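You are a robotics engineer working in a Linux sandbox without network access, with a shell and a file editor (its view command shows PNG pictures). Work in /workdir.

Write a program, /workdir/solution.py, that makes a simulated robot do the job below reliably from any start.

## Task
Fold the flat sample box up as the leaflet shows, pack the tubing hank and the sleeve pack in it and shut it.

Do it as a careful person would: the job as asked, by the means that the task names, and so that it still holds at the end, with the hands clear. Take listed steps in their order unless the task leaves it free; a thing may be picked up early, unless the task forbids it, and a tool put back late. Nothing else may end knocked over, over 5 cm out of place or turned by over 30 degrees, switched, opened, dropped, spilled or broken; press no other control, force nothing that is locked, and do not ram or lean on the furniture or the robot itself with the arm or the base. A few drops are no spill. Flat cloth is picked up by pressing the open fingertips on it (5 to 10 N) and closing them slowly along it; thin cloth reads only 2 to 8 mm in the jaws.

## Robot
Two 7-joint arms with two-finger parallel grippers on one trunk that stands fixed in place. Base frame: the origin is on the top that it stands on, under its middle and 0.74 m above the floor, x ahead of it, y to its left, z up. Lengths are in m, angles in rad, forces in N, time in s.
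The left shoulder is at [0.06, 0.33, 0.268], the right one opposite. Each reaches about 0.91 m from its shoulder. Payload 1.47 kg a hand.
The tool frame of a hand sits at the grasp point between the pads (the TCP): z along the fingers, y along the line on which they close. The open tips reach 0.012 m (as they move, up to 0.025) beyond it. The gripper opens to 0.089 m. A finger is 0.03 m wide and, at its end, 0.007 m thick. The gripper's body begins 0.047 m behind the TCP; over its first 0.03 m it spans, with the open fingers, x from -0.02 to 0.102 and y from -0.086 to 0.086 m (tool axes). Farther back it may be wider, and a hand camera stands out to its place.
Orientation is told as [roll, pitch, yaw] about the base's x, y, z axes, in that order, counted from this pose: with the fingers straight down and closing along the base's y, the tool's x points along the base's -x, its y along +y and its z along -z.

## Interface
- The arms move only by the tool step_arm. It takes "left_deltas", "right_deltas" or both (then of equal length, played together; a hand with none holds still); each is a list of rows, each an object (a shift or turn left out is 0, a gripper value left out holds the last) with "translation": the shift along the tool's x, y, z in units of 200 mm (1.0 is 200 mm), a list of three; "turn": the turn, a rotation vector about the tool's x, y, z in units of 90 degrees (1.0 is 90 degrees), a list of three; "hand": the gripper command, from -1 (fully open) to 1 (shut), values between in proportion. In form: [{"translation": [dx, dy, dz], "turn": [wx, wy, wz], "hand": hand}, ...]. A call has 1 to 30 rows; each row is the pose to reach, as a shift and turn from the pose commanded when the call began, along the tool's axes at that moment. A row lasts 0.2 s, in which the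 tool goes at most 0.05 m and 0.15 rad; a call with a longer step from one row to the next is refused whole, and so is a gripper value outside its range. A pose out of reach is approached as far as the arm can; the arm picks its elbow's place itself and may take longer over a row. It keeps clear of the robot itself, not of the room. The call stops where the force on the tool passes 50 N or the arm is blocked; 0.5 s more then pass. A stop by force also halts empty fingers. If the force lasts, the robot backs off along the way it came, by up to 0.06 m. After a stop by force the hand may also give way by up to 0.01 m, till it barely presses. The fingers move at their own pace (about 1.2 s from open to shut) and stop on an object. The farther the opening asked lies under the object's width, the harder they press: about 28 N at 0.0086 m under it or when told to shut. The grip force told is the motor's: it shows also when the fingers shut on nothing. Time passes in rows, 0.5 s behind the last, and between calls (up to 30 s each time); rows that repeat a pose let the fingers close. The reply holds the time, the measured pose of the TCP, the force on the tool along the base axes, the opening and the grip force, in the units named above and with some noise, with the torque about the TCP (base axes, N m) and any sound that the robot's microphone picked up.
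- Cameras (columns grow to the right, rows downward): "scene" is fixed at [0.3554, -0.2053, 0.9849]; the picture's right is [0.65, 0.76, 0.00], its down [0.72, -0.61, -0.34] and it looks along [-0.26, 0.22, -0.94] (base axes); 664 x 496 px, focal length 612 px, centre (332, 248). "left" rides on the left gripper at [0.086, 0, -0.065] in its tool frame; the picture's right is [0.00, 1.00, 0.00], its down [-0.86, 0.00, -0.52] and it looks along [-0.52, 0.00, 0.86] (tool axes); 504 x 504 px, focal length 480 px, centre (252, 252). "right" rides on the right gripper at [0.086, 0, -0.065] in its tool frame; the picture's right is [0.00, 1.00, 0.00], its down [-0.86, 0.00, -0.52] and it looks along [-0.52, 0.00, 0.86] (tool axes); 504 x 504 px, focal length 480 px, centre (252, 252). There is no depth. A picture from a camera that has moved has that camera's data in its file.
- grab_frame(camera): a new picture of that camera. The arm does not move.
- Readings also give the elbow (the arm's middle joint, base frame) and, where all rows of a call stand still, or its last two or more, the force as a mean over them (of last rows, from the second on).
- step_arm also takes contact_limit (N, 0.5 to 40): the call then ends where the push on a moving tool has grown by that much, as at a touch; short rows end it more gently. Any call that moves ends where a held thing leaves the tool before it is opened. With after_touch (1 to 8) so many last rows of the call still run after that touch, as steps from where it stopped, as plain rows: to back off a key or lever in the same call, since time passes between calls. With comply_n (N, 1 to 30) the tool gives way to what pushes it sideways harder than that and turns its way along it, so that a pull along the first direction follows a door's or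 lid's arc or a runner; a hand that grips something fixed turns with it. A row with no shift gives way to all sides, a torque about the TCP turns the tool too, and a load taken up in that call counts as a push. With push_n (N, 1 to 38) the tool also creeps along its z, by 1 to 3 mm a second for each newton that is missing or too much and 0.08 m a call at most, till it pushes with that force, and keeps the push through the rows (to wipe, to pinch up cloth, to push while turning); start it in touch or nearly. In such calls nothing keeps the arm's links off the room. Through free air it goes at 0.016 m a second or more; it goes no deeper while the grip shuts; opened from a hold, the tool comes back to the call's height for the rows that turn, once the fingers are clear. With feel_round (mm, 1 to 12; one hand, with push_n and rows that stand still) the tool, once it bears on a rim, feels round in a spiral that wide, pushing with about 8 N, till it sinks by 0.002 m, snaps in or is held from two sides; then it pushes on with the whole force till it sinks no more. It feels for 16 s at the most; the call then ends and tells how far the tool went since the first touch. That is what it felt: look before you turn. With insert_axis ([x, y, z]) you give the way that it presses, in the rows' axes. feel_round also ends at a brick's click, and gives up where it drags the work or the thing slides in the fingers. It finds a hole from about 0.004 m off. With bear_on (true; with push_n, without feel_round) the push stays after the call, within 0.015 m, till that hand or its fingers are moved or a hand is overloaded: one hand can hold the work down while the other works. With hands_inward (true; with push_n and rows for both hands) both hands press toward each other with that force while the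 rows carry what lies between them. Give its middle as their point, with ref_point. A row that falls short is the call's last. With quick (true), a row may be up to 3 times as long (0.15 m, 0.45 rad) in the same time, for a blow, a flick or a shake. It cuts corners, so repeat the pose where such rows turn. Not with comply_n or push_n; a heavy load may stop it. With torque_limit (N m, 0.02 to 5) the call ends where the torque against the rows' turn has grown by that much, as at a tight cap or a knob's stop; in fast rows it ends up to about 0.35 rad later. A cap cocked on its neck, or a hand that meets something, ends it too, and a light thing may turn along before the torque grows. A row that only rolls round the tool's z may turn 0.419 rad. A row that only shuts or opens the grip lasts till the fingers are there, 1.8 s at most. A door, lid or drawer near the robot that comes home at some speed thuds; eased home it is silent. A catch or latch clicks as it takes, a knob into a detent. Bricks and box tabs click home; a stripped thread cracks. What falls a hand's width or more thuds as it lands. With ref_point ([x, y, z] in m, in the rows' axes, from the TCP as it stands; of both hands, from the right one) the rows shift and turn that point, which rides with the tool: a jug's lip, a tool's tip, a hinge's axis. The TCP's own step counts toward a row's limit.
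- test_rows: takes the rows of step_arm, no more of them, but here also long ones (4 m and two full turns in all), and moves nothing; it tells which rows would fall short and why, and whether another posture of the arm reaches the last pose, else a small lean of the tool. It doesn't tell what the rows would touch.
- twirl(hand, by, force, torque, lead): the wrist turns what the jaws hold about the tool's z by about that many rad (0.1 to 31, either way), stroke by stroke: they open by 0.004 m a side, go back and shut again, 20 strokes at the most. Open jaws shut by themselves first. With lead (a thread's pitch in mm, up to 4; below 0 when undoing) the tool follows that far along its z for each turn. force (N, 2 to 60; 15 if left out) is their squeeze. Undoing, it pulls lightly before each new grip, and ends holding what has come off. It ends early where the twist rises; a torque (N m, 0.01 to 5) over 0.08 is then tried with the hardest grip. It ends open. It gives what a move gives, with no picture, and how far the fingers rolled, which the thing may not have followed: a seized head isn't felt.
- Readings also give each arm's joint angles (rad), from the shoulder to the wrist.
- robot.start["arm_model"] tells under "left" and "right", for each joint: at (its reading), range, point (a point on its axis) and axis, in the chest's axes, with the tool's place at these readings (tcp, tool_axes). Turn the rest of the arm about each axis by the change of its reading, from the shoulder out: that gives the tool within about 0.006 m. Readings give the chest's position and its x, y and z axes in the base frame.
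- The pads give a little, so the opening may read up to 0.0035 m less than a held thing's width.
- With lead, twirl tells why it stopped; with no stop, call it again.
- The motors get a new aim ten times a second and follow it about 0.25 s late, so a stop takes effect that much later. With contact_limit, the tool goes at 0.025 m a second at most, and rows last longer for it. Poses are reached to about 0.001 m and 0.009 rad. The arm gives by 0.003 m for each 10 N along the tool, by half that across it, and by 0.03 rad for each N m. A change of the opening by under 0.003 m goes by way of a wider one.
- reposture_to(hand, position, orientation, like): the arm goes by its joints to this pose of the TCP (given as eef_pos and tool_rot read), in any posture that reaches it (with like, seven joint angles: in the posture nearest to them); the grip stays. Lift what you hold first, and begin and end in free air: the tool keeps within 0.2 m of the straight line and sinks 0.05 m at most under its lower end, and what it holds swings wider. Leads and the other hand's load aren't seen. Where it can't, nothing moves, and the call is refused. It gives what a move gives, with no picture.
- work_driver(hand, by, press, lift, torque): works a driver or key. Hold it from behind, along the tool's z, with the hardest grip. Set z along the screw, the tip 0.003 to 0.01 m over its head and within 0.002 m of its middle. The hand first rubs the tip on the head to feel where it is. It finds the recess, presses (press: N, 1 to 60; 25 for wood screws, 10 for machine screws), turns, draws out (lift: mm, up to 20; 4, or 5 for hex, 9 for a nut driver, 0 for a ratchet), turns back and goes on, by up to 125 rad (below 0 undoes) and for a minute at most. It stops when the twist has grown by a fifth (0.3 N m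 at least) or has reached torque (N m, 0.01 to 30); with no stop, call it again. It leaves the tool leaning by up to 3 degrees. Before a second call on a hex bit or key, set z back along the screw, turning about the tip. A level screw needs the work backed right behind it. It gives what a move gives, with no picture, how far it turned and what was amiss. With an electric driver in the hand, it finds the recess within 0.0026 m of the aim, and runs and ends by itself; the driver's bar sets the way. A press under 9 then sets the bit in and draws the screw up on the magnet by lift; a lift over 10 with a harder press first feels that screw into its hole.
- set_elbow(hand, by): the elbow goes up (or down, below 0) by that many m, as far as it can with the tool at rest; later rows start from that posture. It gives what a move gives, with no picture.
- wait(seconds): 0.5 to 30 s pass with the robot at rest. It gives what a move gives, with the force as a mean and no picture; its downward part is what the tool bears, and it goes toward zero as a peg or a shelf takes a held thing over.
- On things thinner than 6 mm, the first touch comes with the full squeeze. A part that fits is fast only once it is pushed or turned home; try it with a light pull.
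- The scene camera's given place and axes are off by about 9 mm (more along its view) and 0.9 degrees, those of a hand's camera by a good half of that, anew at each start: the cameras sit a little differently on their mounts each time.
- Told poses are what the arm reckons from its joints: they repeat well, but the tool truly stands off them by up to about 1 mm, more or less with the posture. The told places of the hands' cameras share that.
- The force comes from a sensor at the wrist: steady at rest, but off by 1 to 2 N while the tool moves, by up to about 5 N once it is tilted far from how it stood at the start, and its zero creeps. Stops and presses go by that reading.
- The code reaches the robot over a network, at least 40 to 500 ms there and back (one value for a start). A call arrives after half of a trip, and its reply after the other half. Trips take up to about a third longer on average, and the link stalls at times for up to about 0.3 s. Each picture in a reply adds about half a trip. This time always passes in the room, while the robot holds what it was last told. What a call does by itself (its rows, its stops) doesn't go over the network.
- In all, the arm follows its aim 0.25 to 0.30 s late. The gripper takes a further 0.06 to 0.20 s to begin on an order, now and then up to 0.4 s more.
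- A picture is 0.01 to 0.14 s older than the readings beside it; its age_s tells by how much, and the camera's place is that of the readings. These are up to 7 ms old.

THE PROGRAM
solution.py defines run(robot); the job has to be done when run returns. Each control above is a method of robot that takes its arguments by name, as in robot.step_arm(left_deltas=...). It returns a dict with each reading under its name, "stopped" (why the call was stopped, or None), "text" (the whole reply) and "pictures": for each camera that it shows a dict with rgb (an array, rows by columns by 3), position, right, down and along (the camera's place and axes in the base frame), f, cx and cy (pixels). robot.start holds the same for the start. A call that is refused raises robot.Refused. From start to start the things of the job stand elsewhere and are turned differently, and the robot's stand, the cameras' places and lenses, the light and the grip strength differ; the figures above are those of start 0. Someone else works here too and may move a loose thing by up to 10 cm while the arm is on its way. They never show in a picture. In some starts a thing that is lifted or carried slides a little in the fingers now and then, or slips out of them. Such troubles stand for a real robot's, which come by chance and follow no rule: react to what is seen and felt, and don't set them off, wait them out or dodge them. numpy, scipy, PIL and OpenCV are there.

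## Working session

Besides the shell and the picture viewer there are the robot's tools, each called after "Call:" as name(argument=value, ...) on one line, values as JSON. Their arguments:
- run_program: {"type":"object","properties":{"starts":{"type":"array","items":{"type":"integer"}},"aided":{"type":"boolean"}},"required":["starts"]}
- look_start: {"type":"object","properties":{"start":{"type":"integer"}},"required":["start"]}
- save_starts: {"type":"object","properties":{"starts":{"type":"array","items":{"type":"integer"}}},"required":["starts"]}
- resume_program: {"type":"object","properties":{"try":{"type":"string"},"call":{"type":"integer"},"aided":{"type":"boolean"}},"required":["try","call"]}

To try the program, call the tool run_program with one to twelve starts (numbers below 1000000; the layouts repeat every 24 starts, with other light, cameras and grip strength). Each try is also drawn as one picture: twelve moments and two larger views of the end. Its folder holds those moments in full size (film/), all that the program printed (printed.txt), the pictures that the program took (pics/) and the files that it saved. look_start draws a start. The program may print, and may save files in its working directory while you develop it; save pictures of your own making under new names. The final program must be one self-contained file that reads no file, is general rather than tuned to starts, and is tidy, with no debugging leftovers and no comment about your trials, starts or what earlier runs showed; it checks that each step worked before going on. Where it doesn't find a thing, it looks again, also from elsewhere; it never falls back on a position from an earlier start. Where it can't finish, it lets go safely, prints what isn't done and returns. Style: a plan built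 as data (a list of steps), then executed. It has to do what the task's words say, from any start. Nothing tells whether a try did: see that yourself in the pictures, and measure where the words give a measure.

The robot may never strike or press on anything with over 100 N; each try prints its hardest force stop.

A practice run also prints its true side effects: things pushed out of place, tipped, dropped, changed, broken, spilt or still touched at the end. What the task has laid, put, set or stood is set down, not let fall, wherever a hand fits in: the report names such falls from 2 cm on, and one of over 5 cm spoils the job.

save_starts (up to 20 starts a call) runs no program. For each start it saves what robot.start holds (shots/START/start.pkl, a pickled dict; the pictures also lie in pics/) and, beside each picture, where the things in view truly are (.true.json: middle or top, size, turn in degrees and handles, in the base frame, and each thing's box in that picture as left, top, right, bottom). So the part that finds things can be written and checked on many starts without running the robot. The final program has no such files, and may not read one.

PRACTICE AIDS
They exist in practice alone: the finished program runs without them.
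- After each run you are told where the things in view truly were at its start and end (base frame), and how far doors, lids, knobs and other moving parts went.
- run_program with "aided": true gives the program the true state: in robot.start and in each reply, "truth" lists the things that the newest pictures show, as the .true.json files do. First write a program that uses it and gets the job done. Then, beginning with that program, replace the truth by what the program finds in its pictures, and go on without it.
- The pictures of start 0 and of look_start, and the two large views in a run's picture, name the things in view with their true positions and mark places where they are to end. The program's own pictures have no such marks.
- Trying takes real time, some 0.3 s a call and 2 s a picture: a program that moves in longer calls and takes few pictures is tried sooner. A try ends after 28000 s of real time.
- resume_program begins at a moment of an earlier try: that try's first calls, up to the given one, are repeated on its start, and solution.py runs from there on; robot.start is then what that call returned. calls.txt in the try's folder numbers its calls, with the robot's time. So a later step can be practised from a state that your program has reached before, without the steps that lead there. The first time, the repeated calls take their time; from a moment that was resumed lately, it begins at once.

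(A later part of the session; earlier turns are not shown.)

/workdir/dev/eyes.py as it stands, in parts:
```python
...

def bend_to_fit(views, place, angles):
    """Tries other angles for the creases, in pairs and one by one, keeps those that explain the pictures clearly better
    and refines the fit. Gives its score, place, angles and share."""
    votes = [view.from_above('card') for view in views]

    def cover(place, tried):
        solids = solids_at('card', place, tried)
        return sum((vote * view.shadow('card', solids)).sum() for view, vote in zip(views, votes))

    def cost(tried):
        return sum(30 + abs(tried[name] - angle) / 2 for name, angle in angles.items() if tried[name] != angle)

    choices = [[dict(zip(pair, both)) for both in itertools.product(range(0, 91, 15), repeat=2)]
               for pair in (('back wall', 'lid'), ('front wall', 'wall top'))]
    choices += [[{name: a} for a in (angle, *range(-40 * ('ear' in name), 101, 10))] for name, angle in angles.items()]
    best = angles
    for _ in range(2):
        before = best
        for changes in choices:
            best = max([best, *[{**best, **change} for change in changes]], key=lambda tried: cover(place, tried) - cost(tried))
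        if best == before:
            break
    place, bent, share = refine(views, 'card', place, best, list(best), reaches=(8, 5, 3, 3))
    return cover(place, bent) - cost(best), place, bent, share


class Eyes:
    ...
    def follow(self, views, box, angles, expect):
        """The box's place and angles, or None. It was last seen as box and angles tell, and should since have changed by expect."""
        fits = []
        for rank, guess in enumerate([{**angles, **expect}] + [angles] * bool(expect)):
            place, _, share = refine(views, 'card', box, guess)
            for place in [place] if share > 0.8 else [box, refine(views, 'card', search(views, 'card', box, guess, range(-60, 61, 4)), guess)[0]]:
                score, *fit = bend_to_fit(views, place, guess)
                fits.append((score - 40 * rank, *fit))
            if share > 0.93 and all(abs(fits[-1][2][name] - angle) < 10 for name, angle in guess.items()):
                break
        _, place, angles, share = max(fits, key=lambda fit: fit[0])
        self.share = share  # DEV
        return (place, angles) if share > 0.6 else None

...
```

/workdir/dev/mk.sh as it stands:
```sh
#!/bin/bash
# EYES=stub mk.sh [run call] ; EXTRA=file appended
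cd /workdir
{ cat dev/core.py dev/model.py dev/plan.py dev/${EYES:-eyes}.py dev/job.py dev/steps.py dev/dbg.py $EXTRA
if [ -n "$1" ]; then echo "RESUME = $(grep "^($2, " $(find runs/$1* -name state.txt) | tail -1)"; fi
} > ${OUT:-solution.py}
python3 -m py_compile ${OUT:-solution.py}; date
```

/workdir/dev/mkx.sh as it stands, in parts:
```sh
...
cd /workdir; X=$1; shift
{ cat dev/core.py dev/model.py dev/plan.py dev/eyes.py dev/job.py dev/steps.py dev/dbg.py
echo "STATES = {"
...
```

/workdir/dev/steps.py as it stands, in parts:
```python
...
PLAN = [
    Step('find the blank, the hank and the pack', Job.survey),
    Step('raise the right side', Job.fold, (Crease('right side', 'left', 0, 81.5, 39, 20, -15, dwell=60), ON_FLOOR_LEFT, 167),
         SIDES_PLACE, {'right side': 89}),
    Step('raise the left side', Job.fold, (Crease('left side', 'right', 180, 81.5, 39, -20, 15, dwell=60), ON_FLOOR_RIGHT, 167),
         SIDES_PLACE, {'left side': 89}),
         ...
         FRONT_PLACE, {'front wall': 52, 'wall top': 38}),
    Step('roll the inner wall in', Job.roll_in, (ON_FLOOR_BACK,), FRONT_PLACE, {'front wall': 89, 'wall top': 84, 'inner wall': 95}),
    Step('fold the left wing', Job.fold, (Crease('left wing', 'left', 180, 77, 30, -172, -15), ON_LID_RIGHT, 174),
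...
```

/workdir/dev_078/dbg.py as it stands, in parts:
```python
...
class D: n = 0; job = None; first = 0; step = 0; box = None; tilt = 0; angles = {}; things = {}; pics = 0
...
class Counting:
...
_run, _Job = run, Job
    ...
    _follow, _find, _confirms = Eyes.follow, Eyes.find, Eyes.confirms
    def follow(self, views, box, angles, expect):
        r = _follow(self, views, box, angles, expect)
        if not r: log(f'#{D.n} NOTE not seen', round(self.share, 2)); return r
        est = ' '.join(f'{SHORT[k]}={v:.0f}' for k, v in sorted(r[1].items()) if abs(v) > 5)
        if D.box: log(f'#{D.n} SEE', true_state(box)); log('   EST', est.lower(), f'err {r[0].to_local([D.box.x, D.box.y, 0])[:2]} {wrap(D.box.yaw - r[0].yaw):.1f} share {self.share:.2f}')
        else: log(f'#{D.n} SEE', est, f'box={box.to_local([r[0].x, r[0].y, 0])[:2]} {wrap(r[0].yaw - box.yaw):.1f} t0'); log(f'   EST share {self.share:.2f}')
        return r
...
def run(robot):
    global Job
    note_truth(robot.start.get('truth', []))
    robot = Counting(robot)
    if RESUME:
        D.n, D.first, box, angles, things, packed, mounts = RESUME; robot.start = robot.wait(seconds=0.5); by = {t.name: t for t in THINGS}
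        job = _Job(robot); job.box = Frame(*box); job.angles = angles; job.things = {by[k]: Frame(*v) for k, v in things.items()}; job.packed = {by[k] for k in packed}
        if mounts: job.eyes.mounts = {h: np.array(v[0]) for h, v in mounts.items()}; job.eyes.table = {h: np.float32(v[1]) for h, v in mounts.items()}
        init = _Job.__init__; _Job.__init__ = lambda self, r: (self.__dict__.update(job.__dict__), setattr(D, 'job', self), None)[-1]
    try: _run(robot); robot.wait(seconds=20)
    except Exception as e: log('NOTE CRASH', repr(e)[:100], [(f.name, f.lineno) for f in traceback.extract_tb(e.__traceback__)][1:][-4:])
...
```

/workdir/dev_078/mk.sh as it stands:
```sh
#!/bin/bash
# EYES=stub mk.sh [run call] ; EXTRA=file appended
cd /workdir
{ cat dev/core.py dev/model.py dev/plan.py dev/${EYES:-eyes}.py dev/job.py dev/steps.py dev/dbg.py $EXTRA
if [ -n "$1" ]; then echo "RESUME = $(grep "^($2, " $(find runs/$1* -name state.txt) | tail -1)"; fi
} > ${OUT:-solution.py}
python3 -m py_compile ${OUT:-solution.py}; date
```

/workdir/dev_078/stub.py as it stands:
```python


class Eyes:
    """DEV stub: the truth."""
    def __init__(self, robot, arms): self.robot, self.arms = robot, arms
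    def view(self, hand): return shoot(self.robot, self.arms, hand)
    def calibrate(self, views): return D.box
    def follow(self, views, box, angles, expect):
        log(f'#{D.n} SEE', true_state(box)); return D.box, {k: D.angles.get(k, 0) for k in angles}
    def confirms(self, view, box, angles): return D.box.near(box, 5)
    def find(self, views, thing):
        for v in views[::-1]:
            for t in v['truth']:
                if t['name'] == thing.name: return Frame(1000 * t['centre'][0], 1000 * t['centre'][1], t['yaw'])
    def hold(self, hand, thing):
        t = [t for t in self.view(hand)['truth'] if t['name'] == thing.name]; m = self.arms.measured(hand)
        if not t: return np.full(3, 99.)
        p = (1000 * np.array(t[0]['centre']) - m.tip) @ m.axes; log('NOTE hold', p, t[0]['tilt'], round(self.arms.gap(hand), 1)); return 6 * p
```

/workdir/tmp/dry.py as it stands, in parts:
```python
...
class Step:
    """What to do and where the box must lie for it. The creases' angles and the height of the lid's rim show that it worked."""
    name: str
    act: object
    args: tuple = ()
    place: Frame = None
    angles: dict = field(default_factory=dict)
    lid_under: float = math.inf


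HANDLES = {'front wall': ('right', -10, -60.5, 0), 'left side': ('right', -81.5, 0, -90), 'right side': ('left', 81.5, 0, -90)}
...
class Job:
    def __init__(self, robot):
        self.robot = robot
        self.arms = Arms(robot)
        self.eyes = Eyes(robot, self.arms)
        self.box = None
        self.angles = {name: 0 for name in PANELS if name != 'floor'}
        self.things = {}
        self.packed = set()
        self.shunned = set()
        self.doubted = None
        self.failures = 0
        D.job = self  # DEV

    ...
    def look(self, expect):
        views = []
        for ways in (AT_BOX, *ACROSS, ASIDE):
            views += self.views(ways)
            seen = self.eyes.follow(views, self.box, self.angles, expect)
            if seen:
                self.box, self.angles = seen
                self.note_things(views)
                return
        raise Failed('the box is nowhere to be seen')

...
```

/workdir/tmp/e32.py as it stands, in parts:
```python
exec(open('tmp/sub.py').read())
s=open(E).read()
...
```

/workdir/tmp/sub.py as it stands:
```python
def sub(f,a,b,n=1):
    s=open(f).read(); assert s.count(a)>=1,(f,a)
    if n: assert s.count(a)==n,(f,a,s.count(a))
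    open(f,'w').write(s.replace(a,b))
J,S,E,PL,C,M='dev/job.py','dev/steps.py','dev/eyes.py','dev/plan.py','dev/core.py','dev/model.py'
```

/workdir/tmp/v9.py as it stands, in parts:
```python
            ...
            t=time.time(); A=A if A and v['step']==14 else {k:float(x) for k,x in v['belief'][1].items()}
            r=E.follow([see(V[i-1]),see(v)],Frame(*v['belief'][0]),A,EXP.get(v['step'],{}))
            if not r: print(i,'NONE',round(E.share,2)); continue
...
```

```bash
cd /workdir && cat > tmp/e33.py <<'P'
exec(open('tmp/sub.py').read())
sub(E,'def bend_to_fit(views, place, angles):\n    """Tries other angles for the creases,','def bend_to_fit(views, place, angles, loose):\n    """Tries other angles for the loose creases,')
sub(E,"""for pair in (('back wall', 'lid'), ('front wall', 'wall top'))]
    choices += [[{name: a} for a in (angle, *range(-40 * ('ear' in name), 101, 10))] for name, angle in angles.items()]
""","""for pair in (('back wall', 'lid'), ('front wall', 'wall top')) if pair[0] in loose]
    choices += [[{name: a} for a in (angles[name], *range(-40 * ('ear' in name), 101, 10))] for name in loose]
""")
sub(E,"place, best, list(best), reaches=(8, 5, 3, 3))","place, best, loose, reaches=(8, 5, 3, 3))")
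sub(E,"def follow(self, views, box, angles, expect):","def follow(self, views, box, angles, expect, loose):")
sub(E,"bend_to_fit(views, place, guess)","bend_to_fit(views, place, guess, loose)")
sub(J,"self.angles, expect)\n            if seen","self.angles, expect, self.loose)\n            if seen")
sub(J,"        self.things = {}\n","        self.loose = list(self.angles)   # the creases that can still move\n        self.things = {}\n")
sub(J,"                self.doubted = None\n                return","                self.doubted = None\n                self.loose = [name for name in self.loose if name not in step.locks]\n                return")
sub(J,"    lid_under: float = math.inf\n","    lid_under: float = math.inf\n    locks: tuple = ()\n")
sub(S,"FRONT_PLACE, {'front wall': 89, 'wall top': 84, 'inner wall': 95}),","FRONT_PLACE, {'front wall': 89, 'wall top': 88, 'inner wall': 91},\n         locks=('front wall', 'wall top', 'inner wall', 'left side', 'right side', 'left front ear', 'right front ear')),")
sub('dev/dbg.py',"def follow(self, views, box, angles, expect):\n        r = _follow(self, views, box, angles, expect)","def follow(self, views, box, *a):\n        r = _follow(self, views, box, *a)")
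sub('dev/dbg.py',"        init = _Job.__init__;","        job.loose = [n for n in job.loose if not any(n in s.locks for s in PLAN[:D.first])]\n        init = _Job.__init__;")
sub('tmp/v9.py',"EXP.get(v['step'],{}))","EXP.get(v['step'],{}),[n for n in A if v['step']<7 or not any(w in n for w in ('front','side','top','inner'))])")
P
python3 tmp/e33.py; grep -n "follow" dev/fake.py dev/stub.py; (python3 tmp/v9.py new "[14]" 0 1 > tmp/o1.txt & python3 tmp/v9.py new "[14]" 17  > tmp/o2.txt & python3 tmp/v9.py new "[14]" 4 > tmp/o3.txt; wait); cat tmp/o1.txt tmp/o2.txt tmp/o3.txt
```

```text
dev/fake.py:36:    def follow(s,v,box,angles,expect): return box,{**angles,**expect}
dev/stub.py:8:    def follow(self, views, box, angles, expect):
START 0
102 14 [-0.   1.  -0.1] 0.85 WT100/88 BW61/51 LID37/46 FLAP79/59 LW102/94 6s
106 14 [0.1 0.6 0.1] 0.99 WT100/88 LBE95/88 7s
110 14 [0.3 0.2 0.1] 0.99 WT100/88 LBE95/88 3s
START 1
98 14 [ 0.9 -0.7 -0.5] 1.0  5s
101 14 [ 1.1 -0.9 -0.6] 1.0 FLAP55/60 3s
106 14 [ 1.1 -0.3  0.1] 1.0 FLAP54/60 3s
START 17
110 14 [ 0.8  1.4 -0.1] 0.88 WT82/90 IW95/89 6s
113 14 [0.2 1.1 0. ] 0.99 WT82/88 FLAP54/61 5s
116 14 [ 0.3  1.4 -0. ] 0.99 WT82/88 FLAP53/61 4s
121 14 [0.5 0.7 0. ] 0.97 WT82/88 FLAP57/64 6s
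127 14 [1.  1.5 0.1] 0.99 FLAP58/64 7s
START 4
103 14 [-0.6  2.4  0.2] 0.86 WT82/89 BW65/51 LID32/45 FLAP83/58 7s
106 14 [ 0.7  0.7 -0.1] 1.0 WT82/88 7s
109 14 [ 0.8  0.3 -0.2] 1.0 WT82/88 5s
114 14 [ 0.2  1.2 -0.1] 0.98 FLAP85/64 LBE94/86 7s
```

```bash
cd /workdir && sed -i 's/def follow(s,v,box,angles,expect)/def follow(s,v,box,angles,expect,loose)/' dev/fake.py && sed -i 's/def follow(self, views, box, angles, expect)/def follow(self, views, box, angles, expect, loose)/' dev/stub.py && OUT=tmp/dry.py bash dev/mk.sh; python3 dev/fake.py 8 2>&1 | tail -5; bash dev/mk.sh; nproc
```

```text
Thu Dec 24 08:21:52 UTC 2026
  raise_back_wall              leeway 9 left [266. 186.  17.] hands 43 leaflet 999
  pack tubing hank             leeway 27 right [ 186. -402.   16.] hands 133 leaflet 999
  pack sleeve pack             leeway 40 left [255. 305.   5.] hands 96 leaflet 999
  shut_lid                     leeway 52 left [208. -96.  54.] hands 13 leaflet 999
  sim 673 pics 83 cpu 1
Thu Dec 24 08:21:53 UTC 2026
2
```

Call:
run_program(starts=[33,35,36,38,39,40,43,45,47,44,41,28], aided=true)

```text
start 33: the program ran to its end; ended at 1016 s after 485 calls; force stops 0; side effects: none; picture: runs/087_start33/film.png
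truly, at the start (base frame, m): flat sample box middle [0.197, -0.016, 0.002], turned 103.0 degrees; tubing hank middle [0.152, -0.256, 0.009], turned 91.0 degrees; flat sample box inside top [0.195, -0.016, 0.003], turned 103.0 degrees; sleeve pack middle [0.151, 0.253, 0.013], turned -135.0 degrees; flat sample box left front ear middle [0.303, -0.094, 0.002], turned to -0.0 degrees (shut 90.0, open 0.0); flat sample box inner wall middle [0.323, 0.015, 0.002], turned to 0.0 degrees (shut 90.0, open 0.0); flat sample box right front ear middle [0.256, 0.102, 0.002], turned to -0.0 degrees (shut 90.0, open 0.0); flat sample box wall top middle [0.301, 0.009, 0.002], turned to -0.0 degrees (shut 90.0, open 0.0); flat sample box left side middle [0.221, -0.114, 0.002], turned to 0.0 degrees (shut 90.0, open 0.0); flat sample box front wall middle [0.278, 0.004, 0.002], turned to -0.0 degrees (shut 90.0, open 0.0); flat sample box right side middle [0.173, 0.083, 0.002], turned to 0.0 degrees (shut 90.0, open 0.0); flat sample box left back ear middle [0.14, -0.133, 0.002], turned to 0.0 degrees (shut 90.0, open 0.0); flat sample box right back ear middle [0.093, 0.063, 0.002], turned to 0.0 degrees (shut 90.0, open 0.0); flat sample box back wall middle [0.116, -0.035, 0.002], turned to -0.0 degrees (shut 90.0, open 0.0)
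truly, at the end (base frame, m): flat sample box middle [0.208, -0.059, 0.002], turned -1.0 degrees; flat sample box inside top [0.208, -0.058, 0.003], turned -1.0 degrees; flat sample box wall top middle [0.207, -0.12, 0.041], turned to 89.0 degrees (shut 90.0, open 0.0); flat sample box lid middle [0.208, -0.052, 0.041], turned to 93.2 degrees (shut 90.0, open 0.0); flat sample box lid flap middle [0.207, -0.112, 0.025], turned to 85.6 degrees (shut 90.0, open 0.0); flat sample box right lid wing middle [0.284, -0.056, 0.026], turned to 91.5 degrees (shut 90.0, open 0.0); flat sample box inner wall middle [0.207, -0.117, 0.021], turned to 90.3 degrees (shut 90.0, open 0.0); flat sample box front wall middle [0.207, -0.124, 0.021], turned to 89.2 degrees (shut 90.0, open 0.0); flat sample box right side middle [0.289, -0.06, 0.021], turned to 91.9 degrees (shut 90.0, open 0.0); flat sample box back wall middle [0.209, 0.006, 0.021], turned to 86.7 degrees (shut 90.0, open 0.0); flat sample box left lid wing middle [0.131, -0.053, 0.026], turned to 92.1 degrees (shut 90.0, open 0.0); flat sample box left side middle [0.126, -0.058, 0.021], turned to 90.2 degrees (shut 90.0, open 0.0); yellow probe sleeve middle [0.252, 0.449, 0.007], turned -90.0 degrees
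truly, parts that move: flat sample box left front ear turns from 90 (shut) to 0 (open) degrees: -0 at the start, -74.2 to 147.2 on the way, 89.5 at the end; flat sample box inner wall turns from 90 (shut) to 0 (open) degrees: 0 at the start, -1.3 to 109 on the way, 90.3 at the end; flat sample box right front ear turns from 90 (shut) to 0 (open) degrees: -0 at the start, -73.5 to 146.8 on the way, 89.5 at the end; flat sample box wall top turns from 90 (shut) to 0 (open) degrees: -0 at the start, -0 to 98.9 on the way, 89 at the end; flat sample box left side turns from 90 (shut) to 0 (open) degrees: 0 at the start, 0 to 159.1 on the way, 90.2 at the end; flat sample box front wall turns from 90 (shut) to 0 (open) degrees: -0 at the start, -0 to 91.1 on the way, 89.2 at the end; flat sample box right side turns from 90 (shut) to 0 (open) degrees: 0 at the start, -0.1 to 158.8 on the way, 91.9 at the end; flat sample box left back ear turns from 90 (shut) to 0 (open) degrees: 0 at the start, -74.1 to 117 on the way, 89.3 at the end
fold: the finger slid off the edge
roll_in: the inner wall did not go down
The box is folded, packed and shut.

start 35: the program ran to its end; ended at 1062 s after 488 calls; force stops 1, the hardest at 50 N; side effects: none; picture: runs/087_start35/film.png
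truly, at the start (base frame, m): flat sample box middle [0.189, -0.04, 0.002], turned 76.0 degrees; tubing hank middle [0.216, -0.278, 0.009], turned 152.0 degrees; flat sample box inside top [0.188, -0.039, 0.003], turned 76.0 degrees; sleeve pack middle [0.108, 0.175, 0.013], turned 106.0 degrees; flat sample box right front ear middle [0.296, 0.037, 0.002], turned to -0.0 degrees (shut 90.0, open 0.0); flat sample box inner wall middle [0.315, -0.071, 0.002], turned to 0.0 degrees (shut 90.0, open 0.0); flat sample box wall top middle [0.293, -0.066, 0.002], turned to -0.0 degrees (shut 90.0, open 0.0); flat sample box front wall middle [0.271, -0.06, 0.002], turned to -0.0 degrees (shut 90.0, open 0.0); flat sample box right side middle [0.214, 0.058, 0.002], turned to 0.0 degrees (shut 90.0, open 0.0); flat sample box left front ear middle [0.247, -0.158, 0.002], turned to -0.0 degrees (shut 90.0, open 0.0); flat sample box right back ear middle [0.133, 0.078, 0.002], turned to 0.0 degrees (shut 90.0, open 0.0); flat sample box left side middle [0.165, -0.138, 0.002], turned to 0.0 degrees (shut 90.0, open 0.0); flat sample box back wall middle [0.108, -0.02, 0.002], turned to -0.0 degrees (shut 90.0, open 0.0); flat sample box right lid wing middle [0.052, 0.089, 0.002], turned to 0.0 degrees (shut 90.0, open 0.0); flat sample box left back ear middle [0.084, -0.118, 0.002], turned to 0.0 degrees (shut 90.0, open 0.0)
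truly, at the end (base frame, m): flat sample box middle [0.204, -0.059, 0.002], turned 0.0 degrees; flat sample box inside top [0.204, -0.058, 0.003], turned 0.0 degrees; flat sample box wall top middle [0.203, -0.12, 0.041], turned to 89.0 degrees (shut 90.0, open 0.0); flat sample box lid middle [0.204, -0.052, 0.041], turned to 92.9 degrees (shut 90.0, open 0.0); flat sample box right lid wing middle [0.28, -0.056, 0.027], turned to 94.1 degrees (shut 90.0, open 0.0); flat sample box lid flap middle [0.203, -0.112, 0.026], turned to 86.1 degrees (shut 90.0, open 0.0); flat sample box right side middle [0.285, -0.06, 0.021], turned to 92.0 degrees (shut 90.0, open 0.0); flat sample box inner wall middle [0.203, -0.117, 0.021], turned to 90.1 degrees (shut 90.0, open 0.0); flat sample box front wall middle [0.203, -0.124, 0.021], turned to 89.2 degrees (shut 90.0, open 0.0); flat sample box back wall middle [0.204, 0.006, 0.021], turned to 86.7 degrees (shut 90.0, open 0.0); flat sample box left lid wing middle [0.128, -0.054, 0.027], turned to 94.2 degrees (shut 90.0, open 0.0); flat sample box left side middle [0.122, -0.059, 0.021], turned to 90.3 degrees (shut 90.0, open 0.0); yellow probe sleeve middle [0.252, 0.449, 0.007], turned -90.0 degrees
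truly, parts that move: flat sample box right front ear turns from 90 (shut) to 0 (open) degrees: -0 at the start, -75.9 to 145.7 on the way, 89.5 at the end; flat sample box inner wall turns from 90 (shut) to 0 (open) degrees: 0 at the start, 0 to 108 on the way, 90.1 at the end; flat sample box wall top turns from 90 (shut) to 0 (open) degrees: -0 at the start, -0 to 98.5 on the way, 89 at the end; flat sample box front wall turns from 90 (shut) to 0 (open) degrees: -0 at the start, -0 to 90.9 on the way, 89.2 at the end; flat sample box right side turns from 90 (shut) to 0 (open) degrees: 0 at the start, 0 to 159.6 on the way, 92 at the end; flat sample box left front ear turns from 90 (shut) to 0 (open) degrees: -0 at the start, -74.4 to 145.7 on the way, 89.5 at the end; flat sample box right back ear turns from 90 (shut) to 0 (open) degrees: 0 at the start, -75.9 to 118.1 on the way, 89.4 at the end; flat sample box left side turns from 90 (shut) to 0 (open) degrees: 0 at the start, 0 to 159.1 on the way, 90.3 at the end
fold: the finger slid off the edge
fold: a move fell short: stopped in row 6 (left hand): the force on the tool passed its limit at 50 N (the readings are from after the stop); the commanded pose is now the measured one
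The box is folded, packed and shut.

start 36: the program ran to its end; ended at 1083 s after 502 calls; force stops 0; side effects: none; picture: runs/087_start36/film.png
truly, at the start (base frame, m): flat sample box middle [0.132, -0.105, 0.002], turned 96.0 degrees; tubing hank middle [0.223, -0.302, 0.009], turned 38.0 degrees; flat sample box inside top [0.13, -0.105, 0.003], turned 96.0 degrees; sleeve pack middle [0.119, 0.106, 0.013], turned 82.0 degrees; flat sample box inner wall middle [0.26, -0.09, 0.002], turned to 0.0 degrees (shut 90.0, open 0.0); flat sample box wall top middle [0.238, -0.093, 0.002], turned to -0.0 degrees (shut 90.0, open 0.0); flat sample box front wall middle [0.215, -0.095, 0.002], turned to -0.0 degrees (shut 90.0, open 0.0); flat sample box right front ear middle [0.205, 0.005, 0.002], turned to -0.0 degrees (shut 90.0, open 0.0); flat sample box left front ear middle [0.227, -0.195, 0.002], turned to -0.0 degrees (shut 90.0, open 0.0); flat sample box right side middle [0.12, -0.004, 0.002], turned to 0.0 degrees (shut 90.0, open 0.0); flat sample box left side middle [0.143, -0.205, 0.002], turned to 0.0 degrees (shut 90.0, open 0.0)
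truly, at the end (base frame, m): flat sample box middle [0.21, -0.049, 0.002], turned -7.0 degrees; flat sample box inside top [0.211, -0.047, 0.003], turned -7.0 degrees; flat sample box wall top middle [0.203, -0.109, 0.041], turned to 90.0 degrees (shut 90.0, open 0.0); flat sample box lid middle [0.211, -0.042, 0.04], turned to 93.9 degrees (shut 90.0, open 0.0); flat sample box right lid wing middle [0.287, -0.053, 0.025], turned to 92.3 degrees (shut 90.0, open 0.0); flat sample box lid flap middle [0.204, -0.101, 0.024], turned to 85.4 degrees (shut 90.0, open 0.0); flat sample box right side middle [0.291, -0.058, 0.021], turned to 92.0 degrees (shut 90.0, open 0.0); flat sample box front wall middle [0.203, -0.113, 0.021], turned to 89.2 degrees (shut 90.0, open 0.0); flat sample box inner wall middle [0.204, -0.105, 0.021], turned to 89.0 degrees (shut 90.0, open 0.0); flat sample box back wall middle [0.218, 0.016, 0.021], turned to 86.8 degrees (shut 90.0, open 0.0); flat sample box left lid wing middle [0.135, -0.035, 0.026], turned to 92.5 degrees (shut 90.0, open 0.0); flat sample box left side middle [0.13, -0.039, 0.021], turned to 90.5 degrees (shut 90.0, open 0.0); yellow probe sleeve middle [0.202, 0.399, 0.007], turned -90.0 degrees; blue probe sleeve middle [0.25, 0.426, 0.007], turned -90.0 degrees
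truly, parts that move: flat sample box inner wall turns from 90 (shut) to 0 (open) degrees: 0 at the start, 0 to 108.5 on the way, 89 at the end; flat sample box wall top turns from 90 (shut) to 0 (open) degrees: -0 at the start, -0 to 99.2 on the way, 90 at the end; flat sample box front wall turns from 90 (shut) to 0 (open) degrees: -0 at the start, -0.2 to 91.3 on the way, 89.2 at the end; flat sample box right front ear turns from 90 (shut) to 0 (open) degrees: -0 at the start, -76 to 145.8 on the way, 89.5 at the end; flat sample box left front ear turns from 90 (shut) to 0 (open) degrees: -0 at the start, -73.2 to 144.4 on the way, 89.5 at the end; flat sample box right side turns from 90 (shut) to 0 (open) degrees: 0 at the start, -0.1 to 159.6 on the way, 92 at the end; flat sample box left side turns from 90 (shut) to 0 (open) degrees: 0 at the start, 0 to 158.8 on the way, 90.5 at the end; flat sample box left back ear turns from 90 (shut) to 0 (open) degrees: 0 at the start, -73.2 to 116.4 on the way, 89.3 at the end
roll_in: the inner wall did not go down
roll_in: the inner wall did not go down
The box is folded, packed and shut.

start 38: the program ran to its end; ended at 241 s after 116 calls; force stops 0; side effects: none; picture: runs/087_start38/film.png
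truly, at the start (base frame, m): flat sample box middle [0.18, -0.102, 0.002], turned 92.0 degrees; tubing hank middle [0.258, -0.326, 0.009], turned 61.0 degrees; flat sample box inside top [0.178, -0.103, 0.003], turned 92.0 degrees; sleeve pack middle [0.141, 0.218, 0.013], turned -170.0 degrees; flat sample box right front ear middle [0.261, 0.001, 0.002], turned to -0.0 degrees (shut 90.0, open 0.0); flat sample box inner wall middle [0.309, -0.098, 0.002], turned to 0.0 degrees (shut 90.0, open 0.0); flat sample box wall top middle [0.286, -0.099, 0.002], turned to -0.0 degrees (shut 90.0, open 0.0); flat sample box front wall middle [0.263, -0.1, 0.002], turned to -0.0 degrees (shut 90.0, open 0.0); flat sample box right side middle [0.176, -0.001, 0.002], turned to 0.0 degrees (shut 90.0, open 0.0); flat sample box left front ear middle [0.268, -0.2, 0.002], turned to -0.0 degrees (shut 90.0, open 0.0); flat sample box right back ear middle [0.093, -0.004, 0.002], turned to 0.0 degrees (shut 90.0, open 0.0); flat sample box left side middle [0.183, -0.204, 0.002], turned to 0.0 degrees (shut 90.0, open 0.0)
truly, at the end (base frame, m): flat sample box middle [0.18, -0.102, 0.002], turned 92.0 degrees; tubing hank middle [0.258, -0.326, 0.009], turned 61.0 degrees; flat sample box inside top [0.178, -0.103, 0.003], turned 92.0 degrees; sleeve pack middle [0.141, 0.218, 0.013], turned -170.0 degrees; flat sample box front wall middle [0.263, -0.1, 0.002], turned to -0.0 degrees (shut 90.0, open 0.0); flat sample box wall top middle [0.286, -0.099, 0.002], turned to -0.0 degrees (shut 90.0, open 0.0); flat sample box inner wall middle [0.309, -0.098, 0.002], turned to 0.0 degrees (shut 90.0, open 0.0); flat sample box left front ear middle [0.268, -0.2, 0.002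], turned to -0.0 degrees (shut 90.0, open 0.0); flat sample box left side middle [0.183, -0.204, 0.002], turned to 0.0 degrees (shut 90.0, open 0.0); flat sample box right front ear middle [0.261, 0.001, 0.002], turned to -0.0 degrees (shut 90.0, open 0.0); flat sample box right side middle [0.176, -0.001, 0.002], turned to 0.0 degrees (shut 90.0, open 0.0); flat sample box back wall middle [0.096, -0.105, 0.002], turned to -0.0 degrees (shut 90.0, open 0.0); flat sample box left back ear middle [0.1, -0.206, 0.002], turned to 0.0 degrees (shut 90.0, open 0.0); flat sample box right back ear middle [0.093, -0.004, 0.002], turned to 0.0 degrees (shut 90.0, open 0.0); flat sample box lid middle [0.017, -0.108, 0.002], turned to -0.0 degrees (shut 90.0, open 0.0); flat sample box left lid wing middle [0.018, -0.199, 0.002], turned to 0.0 degrees (shut 90.0, open 0.0)
truly, parts that move: flat sample box right front ear turns from 90 (shut) to 0 (open) degrees: -0 at the start, -0 to -0 on the way, -0 at the end; flat sample box inner wall turns from 90 (shut) to 0 (open) degrees: 0 at the start, 0 to 0 on the way, 0 at the end; flat sample box wall top turns from 90 (shut) to 0 (open) degrees: -0 at the start, -0 to -0 on the way, -0 at the end; flat sample box front wall turns from 90 (shut) to 0 (open) degrees: -0 at the start, -0 to -0 on the way, -0 at the end; flat sample box right side turns from 90 (shut) to 0 (open) degrees: 0 at the start, 0 to 0 on the way, 0 at the end; flat sample box left front ear turns from 90 (shut) to 0 (open) degrees: -0 at the start, -0 to -0 on the way, -0 at the end; flat sample box right back ear turns from 90 (shut) to 0 (open) degrees: 0 at the start, 0 to 0 on the way, 0 at the end; flat sample box left side turns from 90 (shut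) to 0 (open) degrees: 0 at the start, 0 to 0 on the way, 0 at the end
survey: the blank is nowhere to be seen
survey: the blank is nowhere to be seen
survey: the blank is nowhere to be seen
survey: the blank is nowhere to be seen
survey: the blank is nowhere to be seen
survey: the blank is nowhere to be seen
Stopped, as six attempts did not do it. Not done: find the blank, the hank and the pack; raise the right side; raise the left side; fold the right ears in; fold the left ears in; raise the front wall; roll the inner wall in; fold the left wing; fold the flap; fold the right wing; lift the lid off the table; raise the back wall; pack the tubing hank; pack the sleeve pack; shut the lid.

start 39: the program ran to its end; ended at 993 s after 489 calls; force stops 0; side effects: none; picture: runs/087_start39/film.png
truly, at the start (base frame, m): flat sample box middle [0.168, -0.083, 0.002], turned 84.0 degrees; tubing hank middle [0.203, -0.314, 0.009], turned -82.0 degrees; flat sample box inside top [0.167, -0.082, 0.003], turned 84.0 degrees; flat sample box inner wall middle [0.297, -0.095, 0.002], turned to 0.0 degrees (shut 90.0, open 0.0); flat sample box wall top middle [0.275, -0.093, 0.002], turned to -0.0 degrees (shut 90.0, open 0.0); flat sample box right front ear middle [0.263, 0.01, 0.002], turned to -0.0 degrees (shut 90.0, open 0.0); flat sample box front wall middle [0.252, -0.091, 0.002], turned to -0.0 degrees (shut 90.0, open 0.0); flat sample box left front ear middle [0.243, -0.191, 0.002], turned to -0.0 degrees (shut 90.0, open 0.0); flat sample box right side middle [0.178, 0.018, 0.002], turned to 0.0 degrees (shut 90.0, open 0.0); flat sample box left side middle [0.159, -0.183, 0.002], turned to 0.0 degrees (shut 90.0, open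 0.0)
truly, at the end (base frame, m): flat sample box middle [0.204, -0.057, 0.002], turned -1.0 degrees; flat sample box inside top [0.204, -0.055, 0.003], turned -1.0 degrees; flat sample box wall top middle [0.203, -0.118, 0.041], turned to 88.7 degrees (shut 90.0, open 0.0); flat sample box lid middle [0.204, -0.049, 0.041], turned to 93.2 degrees (shut 90.0, open 0.0); flat sample box right lid wing middle [0.281, -0.054, 0.026], turned to 91.9 degrees (shut 90.0, open 0.0); flat sample box lid flap middle [0.203, -0.109, 0.025], turned to 85.9 degrees (shut 90.0, open 0.0); flat sample box right side middle [0.285, -0.058, 0.021], turned to 91.9 degrees (shut 90.0, open 0.0); flat sample box inner wall middle [0.203, -0.114, 0.022], turned to 90.3 degrees (shut 90.0, open 0.0); flat sample box front wall middle [0.203, -0.121, 0.021], turned to 89.2 degrees (shut 90.0, open 0.0); flat sample box back wall middle [0.205, 0.009, 0.021], turned to 86.7 degrees (shut 90.0, open 0.0); flat sample box left lid wing middle [0.128, -0.05, 0.026], turned to 92.8 degrees (shut 90.0, open 0.0); flat sample box left side middle [0.122, -0.055, 0.021], turned to 90.0 degrees (shut 90.0, open 0.0); yellow probe sleeve middle [0.252, 0.399, 0.007], turned -90.0 degrees; blue probe sleeve middle [0.3, 0.426, 0.007], turned -90.0 degrees; green probe sleeve middle [0.156, 0.406, 0.007], turned -90.0 degrees; red probe sleeve middle [0.204, 0.434, 0.007], turned -90.0 degrees
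truly, parts that move: flat sample box inner wall turns from 90 (shut) to 0 (open) degrees: 0 at the start, -1.3 to 108.4 on the way, 90.3 at the end; flat sample box wall top turns from 90 (shut) to 0 (open) degrees: -0 at the start, -0 to 98.1 on the way, 88.7 at the end; flat sample box right front ear turns from 90 (shut) to 0 (open) degrees: -0 at the start, -74.7 to 144.8 on the way, 89.5 at the end; flat sample box front wall turns from 90 (shut) to 0 (open) degrees: -0 at the start, -0 to 91.3 on the way, 89.2 at the end; flat sample box left front ear turns from 90 (shut) to 0 (open) degrees: -0 at the start, -74.4 to 136.8 on the way, 89.5 at the end; flat sample box right side turns from 90 (shut) to 0 (open) degrees: 0 at the start, -0.1 to 159.2 on the way, 91.9 at the end; flat sample box left side turns from 90 (shut) to 0 (open) degrees: 0 at the start, 0 to 159.1 on the way, 90 at the end; flat sample box right back ear turns from 90 (shut) to 0 (open) degrees: 0 at the start, -74.7 to 116.7 on the way, 89.4 at the end
fold: the finger slid off the edge
The box is folded, packed and shut.

start 40: the program ran to its end; ended at 1233 s after 485 calls; force stops 0; side effects: none; picture: runs/087_start40/film.png
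truly, at the start (base frame, m): flat sample box middle [0.22, -0.092, 0.002], turned 75.0 degrees; tubing hank middle [0.225, -0.339, 0.009], turned 159.0 degrees; flat sample box inside top [0.219, -0.091, 0.003], turned 75.0 degrees; sleeve pack middle [0.143, 0.097, 0.013], turned 112.0 degrees; flat sample box inner wall middle [0.345, -0.125, 0.002], turned to 0.0 degrees (shut 90.0, open 0.0); flat sample box right front ear middle [0.328, -0.016, 0.002], turned to -0.0 degrees (shut 90.0, open 0.0); flat sample box wall top middle [0.323, -0.119, 0.002], turned to -0.0 degrees (shut 90.0, open 0.0); flat sample box front wall middle [0.301, -0.113, 0.002], turned to -0.0 degrees (shut 90.0, open 0.0); flat sample box right side middle [0.246, 0.006, 0.002], turned to 0.0 degrees (shut 90.0, open 0.0); flat sample box left front ear middle [0.277, -0.211, 0.002], turned to -0.0 degrees (shut 90.0, open 0.0); flat sample box left side middle [0.195, -0.19, 0.002], turned to 0.0 degrees (shut 90.0, open 0.0); flat sample box right back ear middle [0.166, 0.027, 0.002], turned to 0.0 degrees (shut 90.0, open 0.0); flat sample box back wall middle [0.139, -0.071, 0.002], turned to -0.0 degrees (shut 90.0, open 0.0); flat sample box left back ear middle [0.114, -0.168, 0.002], turned to 0.0 degrees (shut 90.0, open 0.0)
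truly, at the end (base frame, m): flat sample box middle [0.209, -0.052, 0.002], turned -4.0 degrees; flat sample box inside top [0.209, -0.05, 0.003], turned -4.0 degrees; flat sample box wall top middle [0.204, -0.113, 0.041], turned to 88.1 degrees (shut 90.0, open 0.0); flat sample box lid middle [0.21, -0.045, 0.04], turned to 93.3 degrees (shut 90.0, open 0.0); flat sample box right lid wing middle [0.285, -0.053, 0.026], turned to 94.2 degrees (shut 90.0, open 0.0); flat sample box lid flap middle [0.205, -0.104, 0.025], turned to 85.8 degrees (shut 90.0, open 0.0); flat sample box right side middle [0.29, -0.058, 0.021], turned to 91.9 degrees (shut 90.0, open 0.0); flat sample box inner wall middle [0.205, -0.109, 0.022], turned to 90.9 degrees (shut 90.0, open 0.0); flat sample box front wall middle [0.204, -0.116, 0.021], turned to 89.2 degrees (shut 90.0, open 0.0); flat sample box back wall middle [0.214, 0.013, 0.021], turned to 86.7 degrees (shut 90.0, open 0.0); flat sample box left lid wing middle [0.134, -0.041, 0.026], turned to 94.2 degrees (shut 90.0, open 0.0); flat sample box left side middle [0.128, -0.045, 0.021], turned to 90.1 degrees (shut 90.0, open 0.0); yellow probe sleeve middle [0.302, 0.399, 0.007], turned -90.0 degrees; green probe sleeve middle [0.206, 0.406, 0.007], turned -90.0 degrees; red probe sleeve middle [0.254, 0.434, 0.007], turned -90.0 degrees; blue probe sleeve middle [0.35, 0.426, 0.007], turned -90.0 degrees
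truly, parts that move: flat sample box inner wall turns from 90 (shut) to 0 (open) degrees: 0 at the start, 0 to 108.6 on the way, 90.9 at the end; flat sample box right front ear turns from 90 (shut) to 0 (open) degrees: -0 at the start, -75.6 to 142.7 on the way, 89.5 at the end; flat sample box wall top turns from 90 (shut) to 0 (open) degrees: -0 at the start, -0.1 to 97.9 on the way, 88.1 at the end; flat sample box front wall turns from 90 (shut) to 0 (open) degrees: -0 at the start, -0 to 90.8 on the way, 89.2 at the end; flat sample box right side turns from 90 (shut) to 0 (open) degrees: 0 at the start, 0 to 159.5 on the way, 91.9 at the end; flat sample box left front ear turns from 90 (shut) to 0 (open) degrees: -0 at the start, -73.6 to 123.4 on the way, 89.5 at the end; flat sample box left side turns from 90 (shut) to 0 (open) degrees: 0 at the start, 0 to 158.9 on the way, 90.1 at the end; flat sample box right back ear turns from 90 (shut) to 0 (open) degrees: 0 at the start, -75.5 to 114.9 on the way, 89.4 at the end
fold: the finger slid off the edge
The box is folded, packed and shut.

start 43: the program ran to its end; ended at 1174 s after 500 calls; force stops 0; side effects: none; picture: runs/087_start43/film.png
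truly, at the start (base frame, m): flat sample box middle [0.158, -0.088, 0.002], turned 74.0 degrees; tubing hank middle [0.196, -0.346, 0.009], turned 57.0 degrees; flat sample box inside top [0.157, -0.088, 0.003], turned 74.0 degrees; sleeve pack middle [0.162, 0.245, 0.013], turned -126.0 degrees; flat sample box right front ear middle [0.268, -0.015, 0.002], turned to -0.0 degrees (shut 90.0, open 0.0); flat sample box inner wall middle [0.282, -0.124, 0.002], turned to 0.0 degrees (shut 90.0, open 0.0); flat sample box wall top middle [0.261, -0.118, 0.002], turned to -0.0 degrees (shut 90.0, open 0.0); flat sample box front wall middle [0.239, -0.112, 0.002], turned to -0.0 degrees (shut 90.0, open 0.0); flat sample box right side middle [0.186, 0.009, 0.002], turned to 0.0 degrees (shut 90.0, open 0.0); flat sample box left front ear middle [0.212, -0.209, 0.002], turned to -0.0 degrees (shut 90.0, open 0.0); flat sample box right back ear middle [0.106, 0.031, 0.002], turned to 0.0 degrees (shut 90.0, open 0.0); flat sample box left side middle [0.13, -0.186, 0.002], turned to 0.0 degrees (shut 90.0, open 0.0); flat sample box back wall middle [0.078, -0.065, 0.002], turned to -0.0 degrees (shut 90.0, open 0.0)
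truly, at the end (base frame, m): flat sample box middle [0.209, -0.05, 0.002], turned -4.0 degrees; flat sample box inside top [0.209, -0.048, 0.003], turned -4.0 degrees; flat sample box wall top middle [0.205, -0.111, 0.041], turned to 87.6 degrees (shut 90.0, open 0.0); flat sample box lid middle [0.21, -0.043, 0.04], turned to 93.8 degrees (shut 90.0, open 0.0); flat sample box right lid wing middle [0.286, -0.051, 0.026], turned to 92.5 degrees (shut 90.0, open 0.0); flat sample box lid flap middle [0.205, -0.103, 0.024], turned to 85.4 degrees (shut 90.0, open 0.0); flat sample box inner wall middle [0.205, -0.107, 0.022], turned to 91.3 degrees (shut 90.0, open 0.0); flat sample box front wall middle [0.204, -0.114, 0.021], turned to 89.2 degrees (shut 90.0, open 0.0); flat sample box right side middle [0.29, -0.056, 0.021], turned to 91.9 degrees (shut 90.0, open 0.0); flat sample box back wall middle [0.214, 0.015, 0.021], turned to 86.8 degrees (shut 90.0, open 0.0); flat sample box left lid wing middle [0.134, -0.04, 0.026], turned to 93.3 degrees (shut 90.0, open 0.0); flat sample box left side middle [0.128, -0.044, 0.021], turned to 90.2 degrees (shut 90.0, open 0.0); yellow probe sleeve middle [0.252, 0.449, 0.007], turned -90.0 degrees
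truly, parts that move: flat sample box right front ear turns from 90 (shut) to 0 (open) degrees: -0 at the start, -75 to 144 on the way, 89.5 at the end; flat sample box inner wall turns from 90 (shut) to 0 (open) degrees: 0 at the start, -1.3 to 107.9 on the way, 91.3 at the end; flat sample box wall top turns from 90 (shut) to 0 (open) degrees: -0 at the start, -0 to 98.6 on the way, 87.6 at the end; flat sample box front wall turns from 90 (shut) to 0 (open) degrees: -0 at the start, -0 to 91.1 on the way, 89.2 at the end; flat sample box right side turns from 90 (shut) to 0 (open) degrees: 0 at the start, 0 to 159.3 on the way, 91.9 at the end; flat sample box left front ear turns from 90 (shut) to 0 (open) degrees: -0 at the start, -74.2 to 145 on the way, 89.5 at the end; flat sample box right back ear turns from 90 (shut) to 0 (open) degrees: 0 at the start, -75 to 117.1 on the way, 89.4 at the end; flat sample box left side turns from 90 (shut) to 0 (open) degrees: 0 at the start, 0 to 159.1 on the way, 90.2 at the end
put_aside: the sleeve pack is no longer where it was seen
fold: the finger slid off the edge
The box is folded, packed and shut.

start 45: the program ran to its end; ended at 1308 s after 608 calls; force stops 0; side effects: none; picture: runs/087_start45/film.png
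truly, at the start (base frame, m): flat sample box middle [0.256, -0.103, 0.002], turned 107.0 degrees; tubing hank middle [0.223, -0.319, 0.009], turned 74.0 degrees; flat sample box inside top [0.255, -0.104, 0.003], turned 107.0 degrees; sleeve pack middle [0.254, 0.094, 0.013], turned -131.0 degrees; flat sample box inner wall middle [0.38, -0.065, 0.002], turned to 0.0 degrees (shut 90.0, open 0.0); flat sample box wall top middle [0.358, -0.072, 0.002], turned to -0.0 degrees (shut 90.0, open 0.0); flat sample box front wall middle [0.337, -0.079, 0.002], turned to -0.0 degrees (shut 90.0, open 0.0); flat sample box right front ear middle [0.308, 0.018, 0.002], turned to -0.0 degrees (shut 90.0, open 0.0); flat sample box left front ear middle [0.367, -0.175, 0.002], turned to -0.0 degrees (shut 90.0, open 0.0); flat sample box right side middle [0.227, -0.006, 0.002], turned to 0.0 degrees (shut 90.0, open 0.0); flat sample box left side middle [0.286, -0.2, 0.002], turned to 0.0 degrees (shut 90.0, open 0.0); flat sample box back wall middle [0.176, -0.128, 0.002], turned to -0.0 degrees (shut 90.0, open 0.0); flat sample box right back ear middle [0.148, -0.031, 0.002], turned to 0.0 degrees (shut 90.0, open 0.0); flat sample box left back ear middle [0.207, -0.224, 0.002], turned to 0.0 degrees (shut 90.0, open 0.0)
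truly, at the end (base frame, m): flat sample box middle [0.203, -0.07, 0.002], turned 2.0 degrees; tubing hank middle [0.177, -0.069, 0.012], turned 26.0 degrees; flat sample box inside top [0.203, -0.068, 0.003], turned 2.0 degrees; sleeve pack middle [0.246, -0.065, 0.016], turned 93.0 degrees; flat sample box lid flap middle [0.201, -0.018, 0.157], turned to 40.5 degrees (shut 90.0, open 0.0); flat sample box right lid wing middle [0.277, -0.006, 0.089], turned to 92.5 degrees (shut 90.0, open 0.0); flat sample box lid middle [0.2, 0.006, 0.09], turned to 50.7 degrees (shut 90.0, open 0.0); flat sample box wall top middle [0.205, -0.131, 0.041], turned to 87.2 degrees (shut 90.0, open 0.0); flat sample box right side middle [0.284, -0.067, 0.021], turned to 92.0 degrees (shut 90.0, open 0.0); flat sample box left lid wing middle [0.123, -0.011, 0.089], turned to 87.8 degrees (shut 90.0, open 0.0); flat sample box inner wall middle [0.205, -0.127, 0.022], turned to 91.7 degrees (shut 90.0, open 0.0); flat sample box front wall middle [0.205, -0.134, 0.021], turned to 89.2 degrees (shut 90.0, open 0.0); flat sample box right back ear middle [0.259, -0.006, 0.02], turned to 89.1 degrees (shut 90.0, open 0.0); flat sample box back wall middle [0.2, 0.007, 0.017], turned to 51.6 degrees (shut 90.0, open 0.0); flat sample box left side middle [0.122, -0.073, 0.021], turned to 90.7 degrees (shut 90.0, open 0.0); flat sample box left back ear middle [0.142, -0.011, 0.021], turned to 89.5 degrees (shut 90.0, open 0.0)
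truly, parts that move: flat sample box inner wall turns from 90 (shut) to 0 (open) degrees: 0 at the start, -1.3 to 107.7 on the way, 91.7 at the end; flat sample box wall top turns from 90 (shut) to 0 (open) degrees: -0 at the start, -0 to 98.6 on the way, 87.2 at the end; flat sample box front wall turns from 90 (shut) to 0 (open) degrees: -0 at the start, -0 to 91.3 on the way, 89.2 at the end; flat sample box right front ear turns from 90 (shut) to 0 (open) degrees: -0 at the start, -74.5 to 147.7 on the way, 89.5 at the end; flat sample box left front ear turns from 90 (shut) to 0 (open) degrees: -0 at the start, -75.8 to 145.7 on the way, 89.5 at the end; flat sample box right side turns from 90 (shut) to 0 (open) degrees: 0 at the start, -0.1 to 159.2 on the way, 92 at the end; flat sample box left side turns from 90 (shut) to 0 (open) degrees: 0 at the start, 0 to 159.6 on the way, 90.7 at the end; flat sample box back wall turns from 90 (shut) to 0 (open) degrees: -0 at the start, -0.2 to 90.7 on the way, 51.6 at the end
fold: the finger slid off the edge
shut_lid: the lid caught on something
shut_lid: the lid caught on something
shut_lid: the lid caught on something
shut_lid: the lid caught on something
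shut_lid: the lid caught on something
Stopped, as six attempts did not do it. Not done: shut the lid.

start 47: the program ran to its end; ended at 1069 s after 483 calls; force stops 0; side effects: none; picture: runs/087_start47/film.png
truly, at the start (base frame, m): flat sample box middle [0.197, -0.023, 0.002], turned 109.0 degrees; tubing hank middle [0.205, -0.285, 0.009], turned -137.0 degrees; flat sample box inside top [0.195, -0.024, 0.003], turned 109.0 degrees; sleeve pack middle [0.238, 0.175, 0.013], turned 49.0 degrees; flat sample box inner wall middle [0.319, 0.018, 0.002], turned to 0.0 degrees (shut 90.0, open 0.0); flat sample box wall top middle [0.298, 0.011, 0.002], turned to -0.0 degrees (shut 90.0, open 0.0); flat sample box right front ear middle [0.245, 0.099, 0.002], turned to -0.0 degrees (shut 90.0, open 0.0); flat sample box front wall middle [0.276, 0.003, 0.002], turned to -0.0 degrees (shut 90.0, open 0.0); flat sample box left front ear middle [0.309, -0.092, 0.002], turned to -0.0 degrees (shut 90.0, open 0.0); flat sample box left side middle [0.229, -0.119, 0.002], turned to 0.0 degrees (shut 90.0, open 0.0); flat sample box right side middle [0.164, 0.073, 0.002], turned to 0.0 degrees (shut 90.0, open 0.0); flat sample box left back ear middle [0.15, -0.145, 0.002], turned to 0.0 degrees (shut 90.0, open 0.0)
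truly, at the end (base frame, m): flat sample box middle [0.207, -0.055, 0.002], turned -1.0 degrees; flat sample box inside top [0.207, -0.053, 0.003], turned -1.0 degrees; flat sample box wall top middle [0.205, -0.116, 0.041], turned to 88.2 degrees (shut 90.0, open 0.0); flat sample box lid middle [0.207, -0.048, 0.041], turned to 93.1 degrees (shut 90.0, open 0.0); flat sample box lid flap middle [0.206, -0.108, 0.026], turned to 86.0 degrees (shut 90.0, open 0.0); flat sample box right lid wing middle [0.283, -0.052, 0.026], turned to 93.2 degrees (shut 90.0, open 0.0); flat sample box inner wall middle [0.205, -0.112, 0.022], turned to 90.8 degrees (shut 90.0, open 0.0); flat sample box front wall middle [0.205, -0.119, 0.021], turned to 89.2 degrees (shut 90.0, open 0.0); flat sample box right side middle [0.288, -0.057, 0.021], turned to 91.9 degrees (shut 90.0, open 0.0); flat sample box back wall middle [0.209, 0.01, 0.021], turned to 86.7 degrees (shut 90.0, open 0.0); flat sample box left lid wing middle [0.131, -0.048, 0.026], turned to 93.7 degrees (shut 90.0, open 0.0); flat sample box left side middle [0.126, -0.053, 0.021], turned to 90.3 degrees (shut 90.0, open 0.0); yellow probe sleeve middle [0.252, 0.449, 0.007], turned -90.0 degrees
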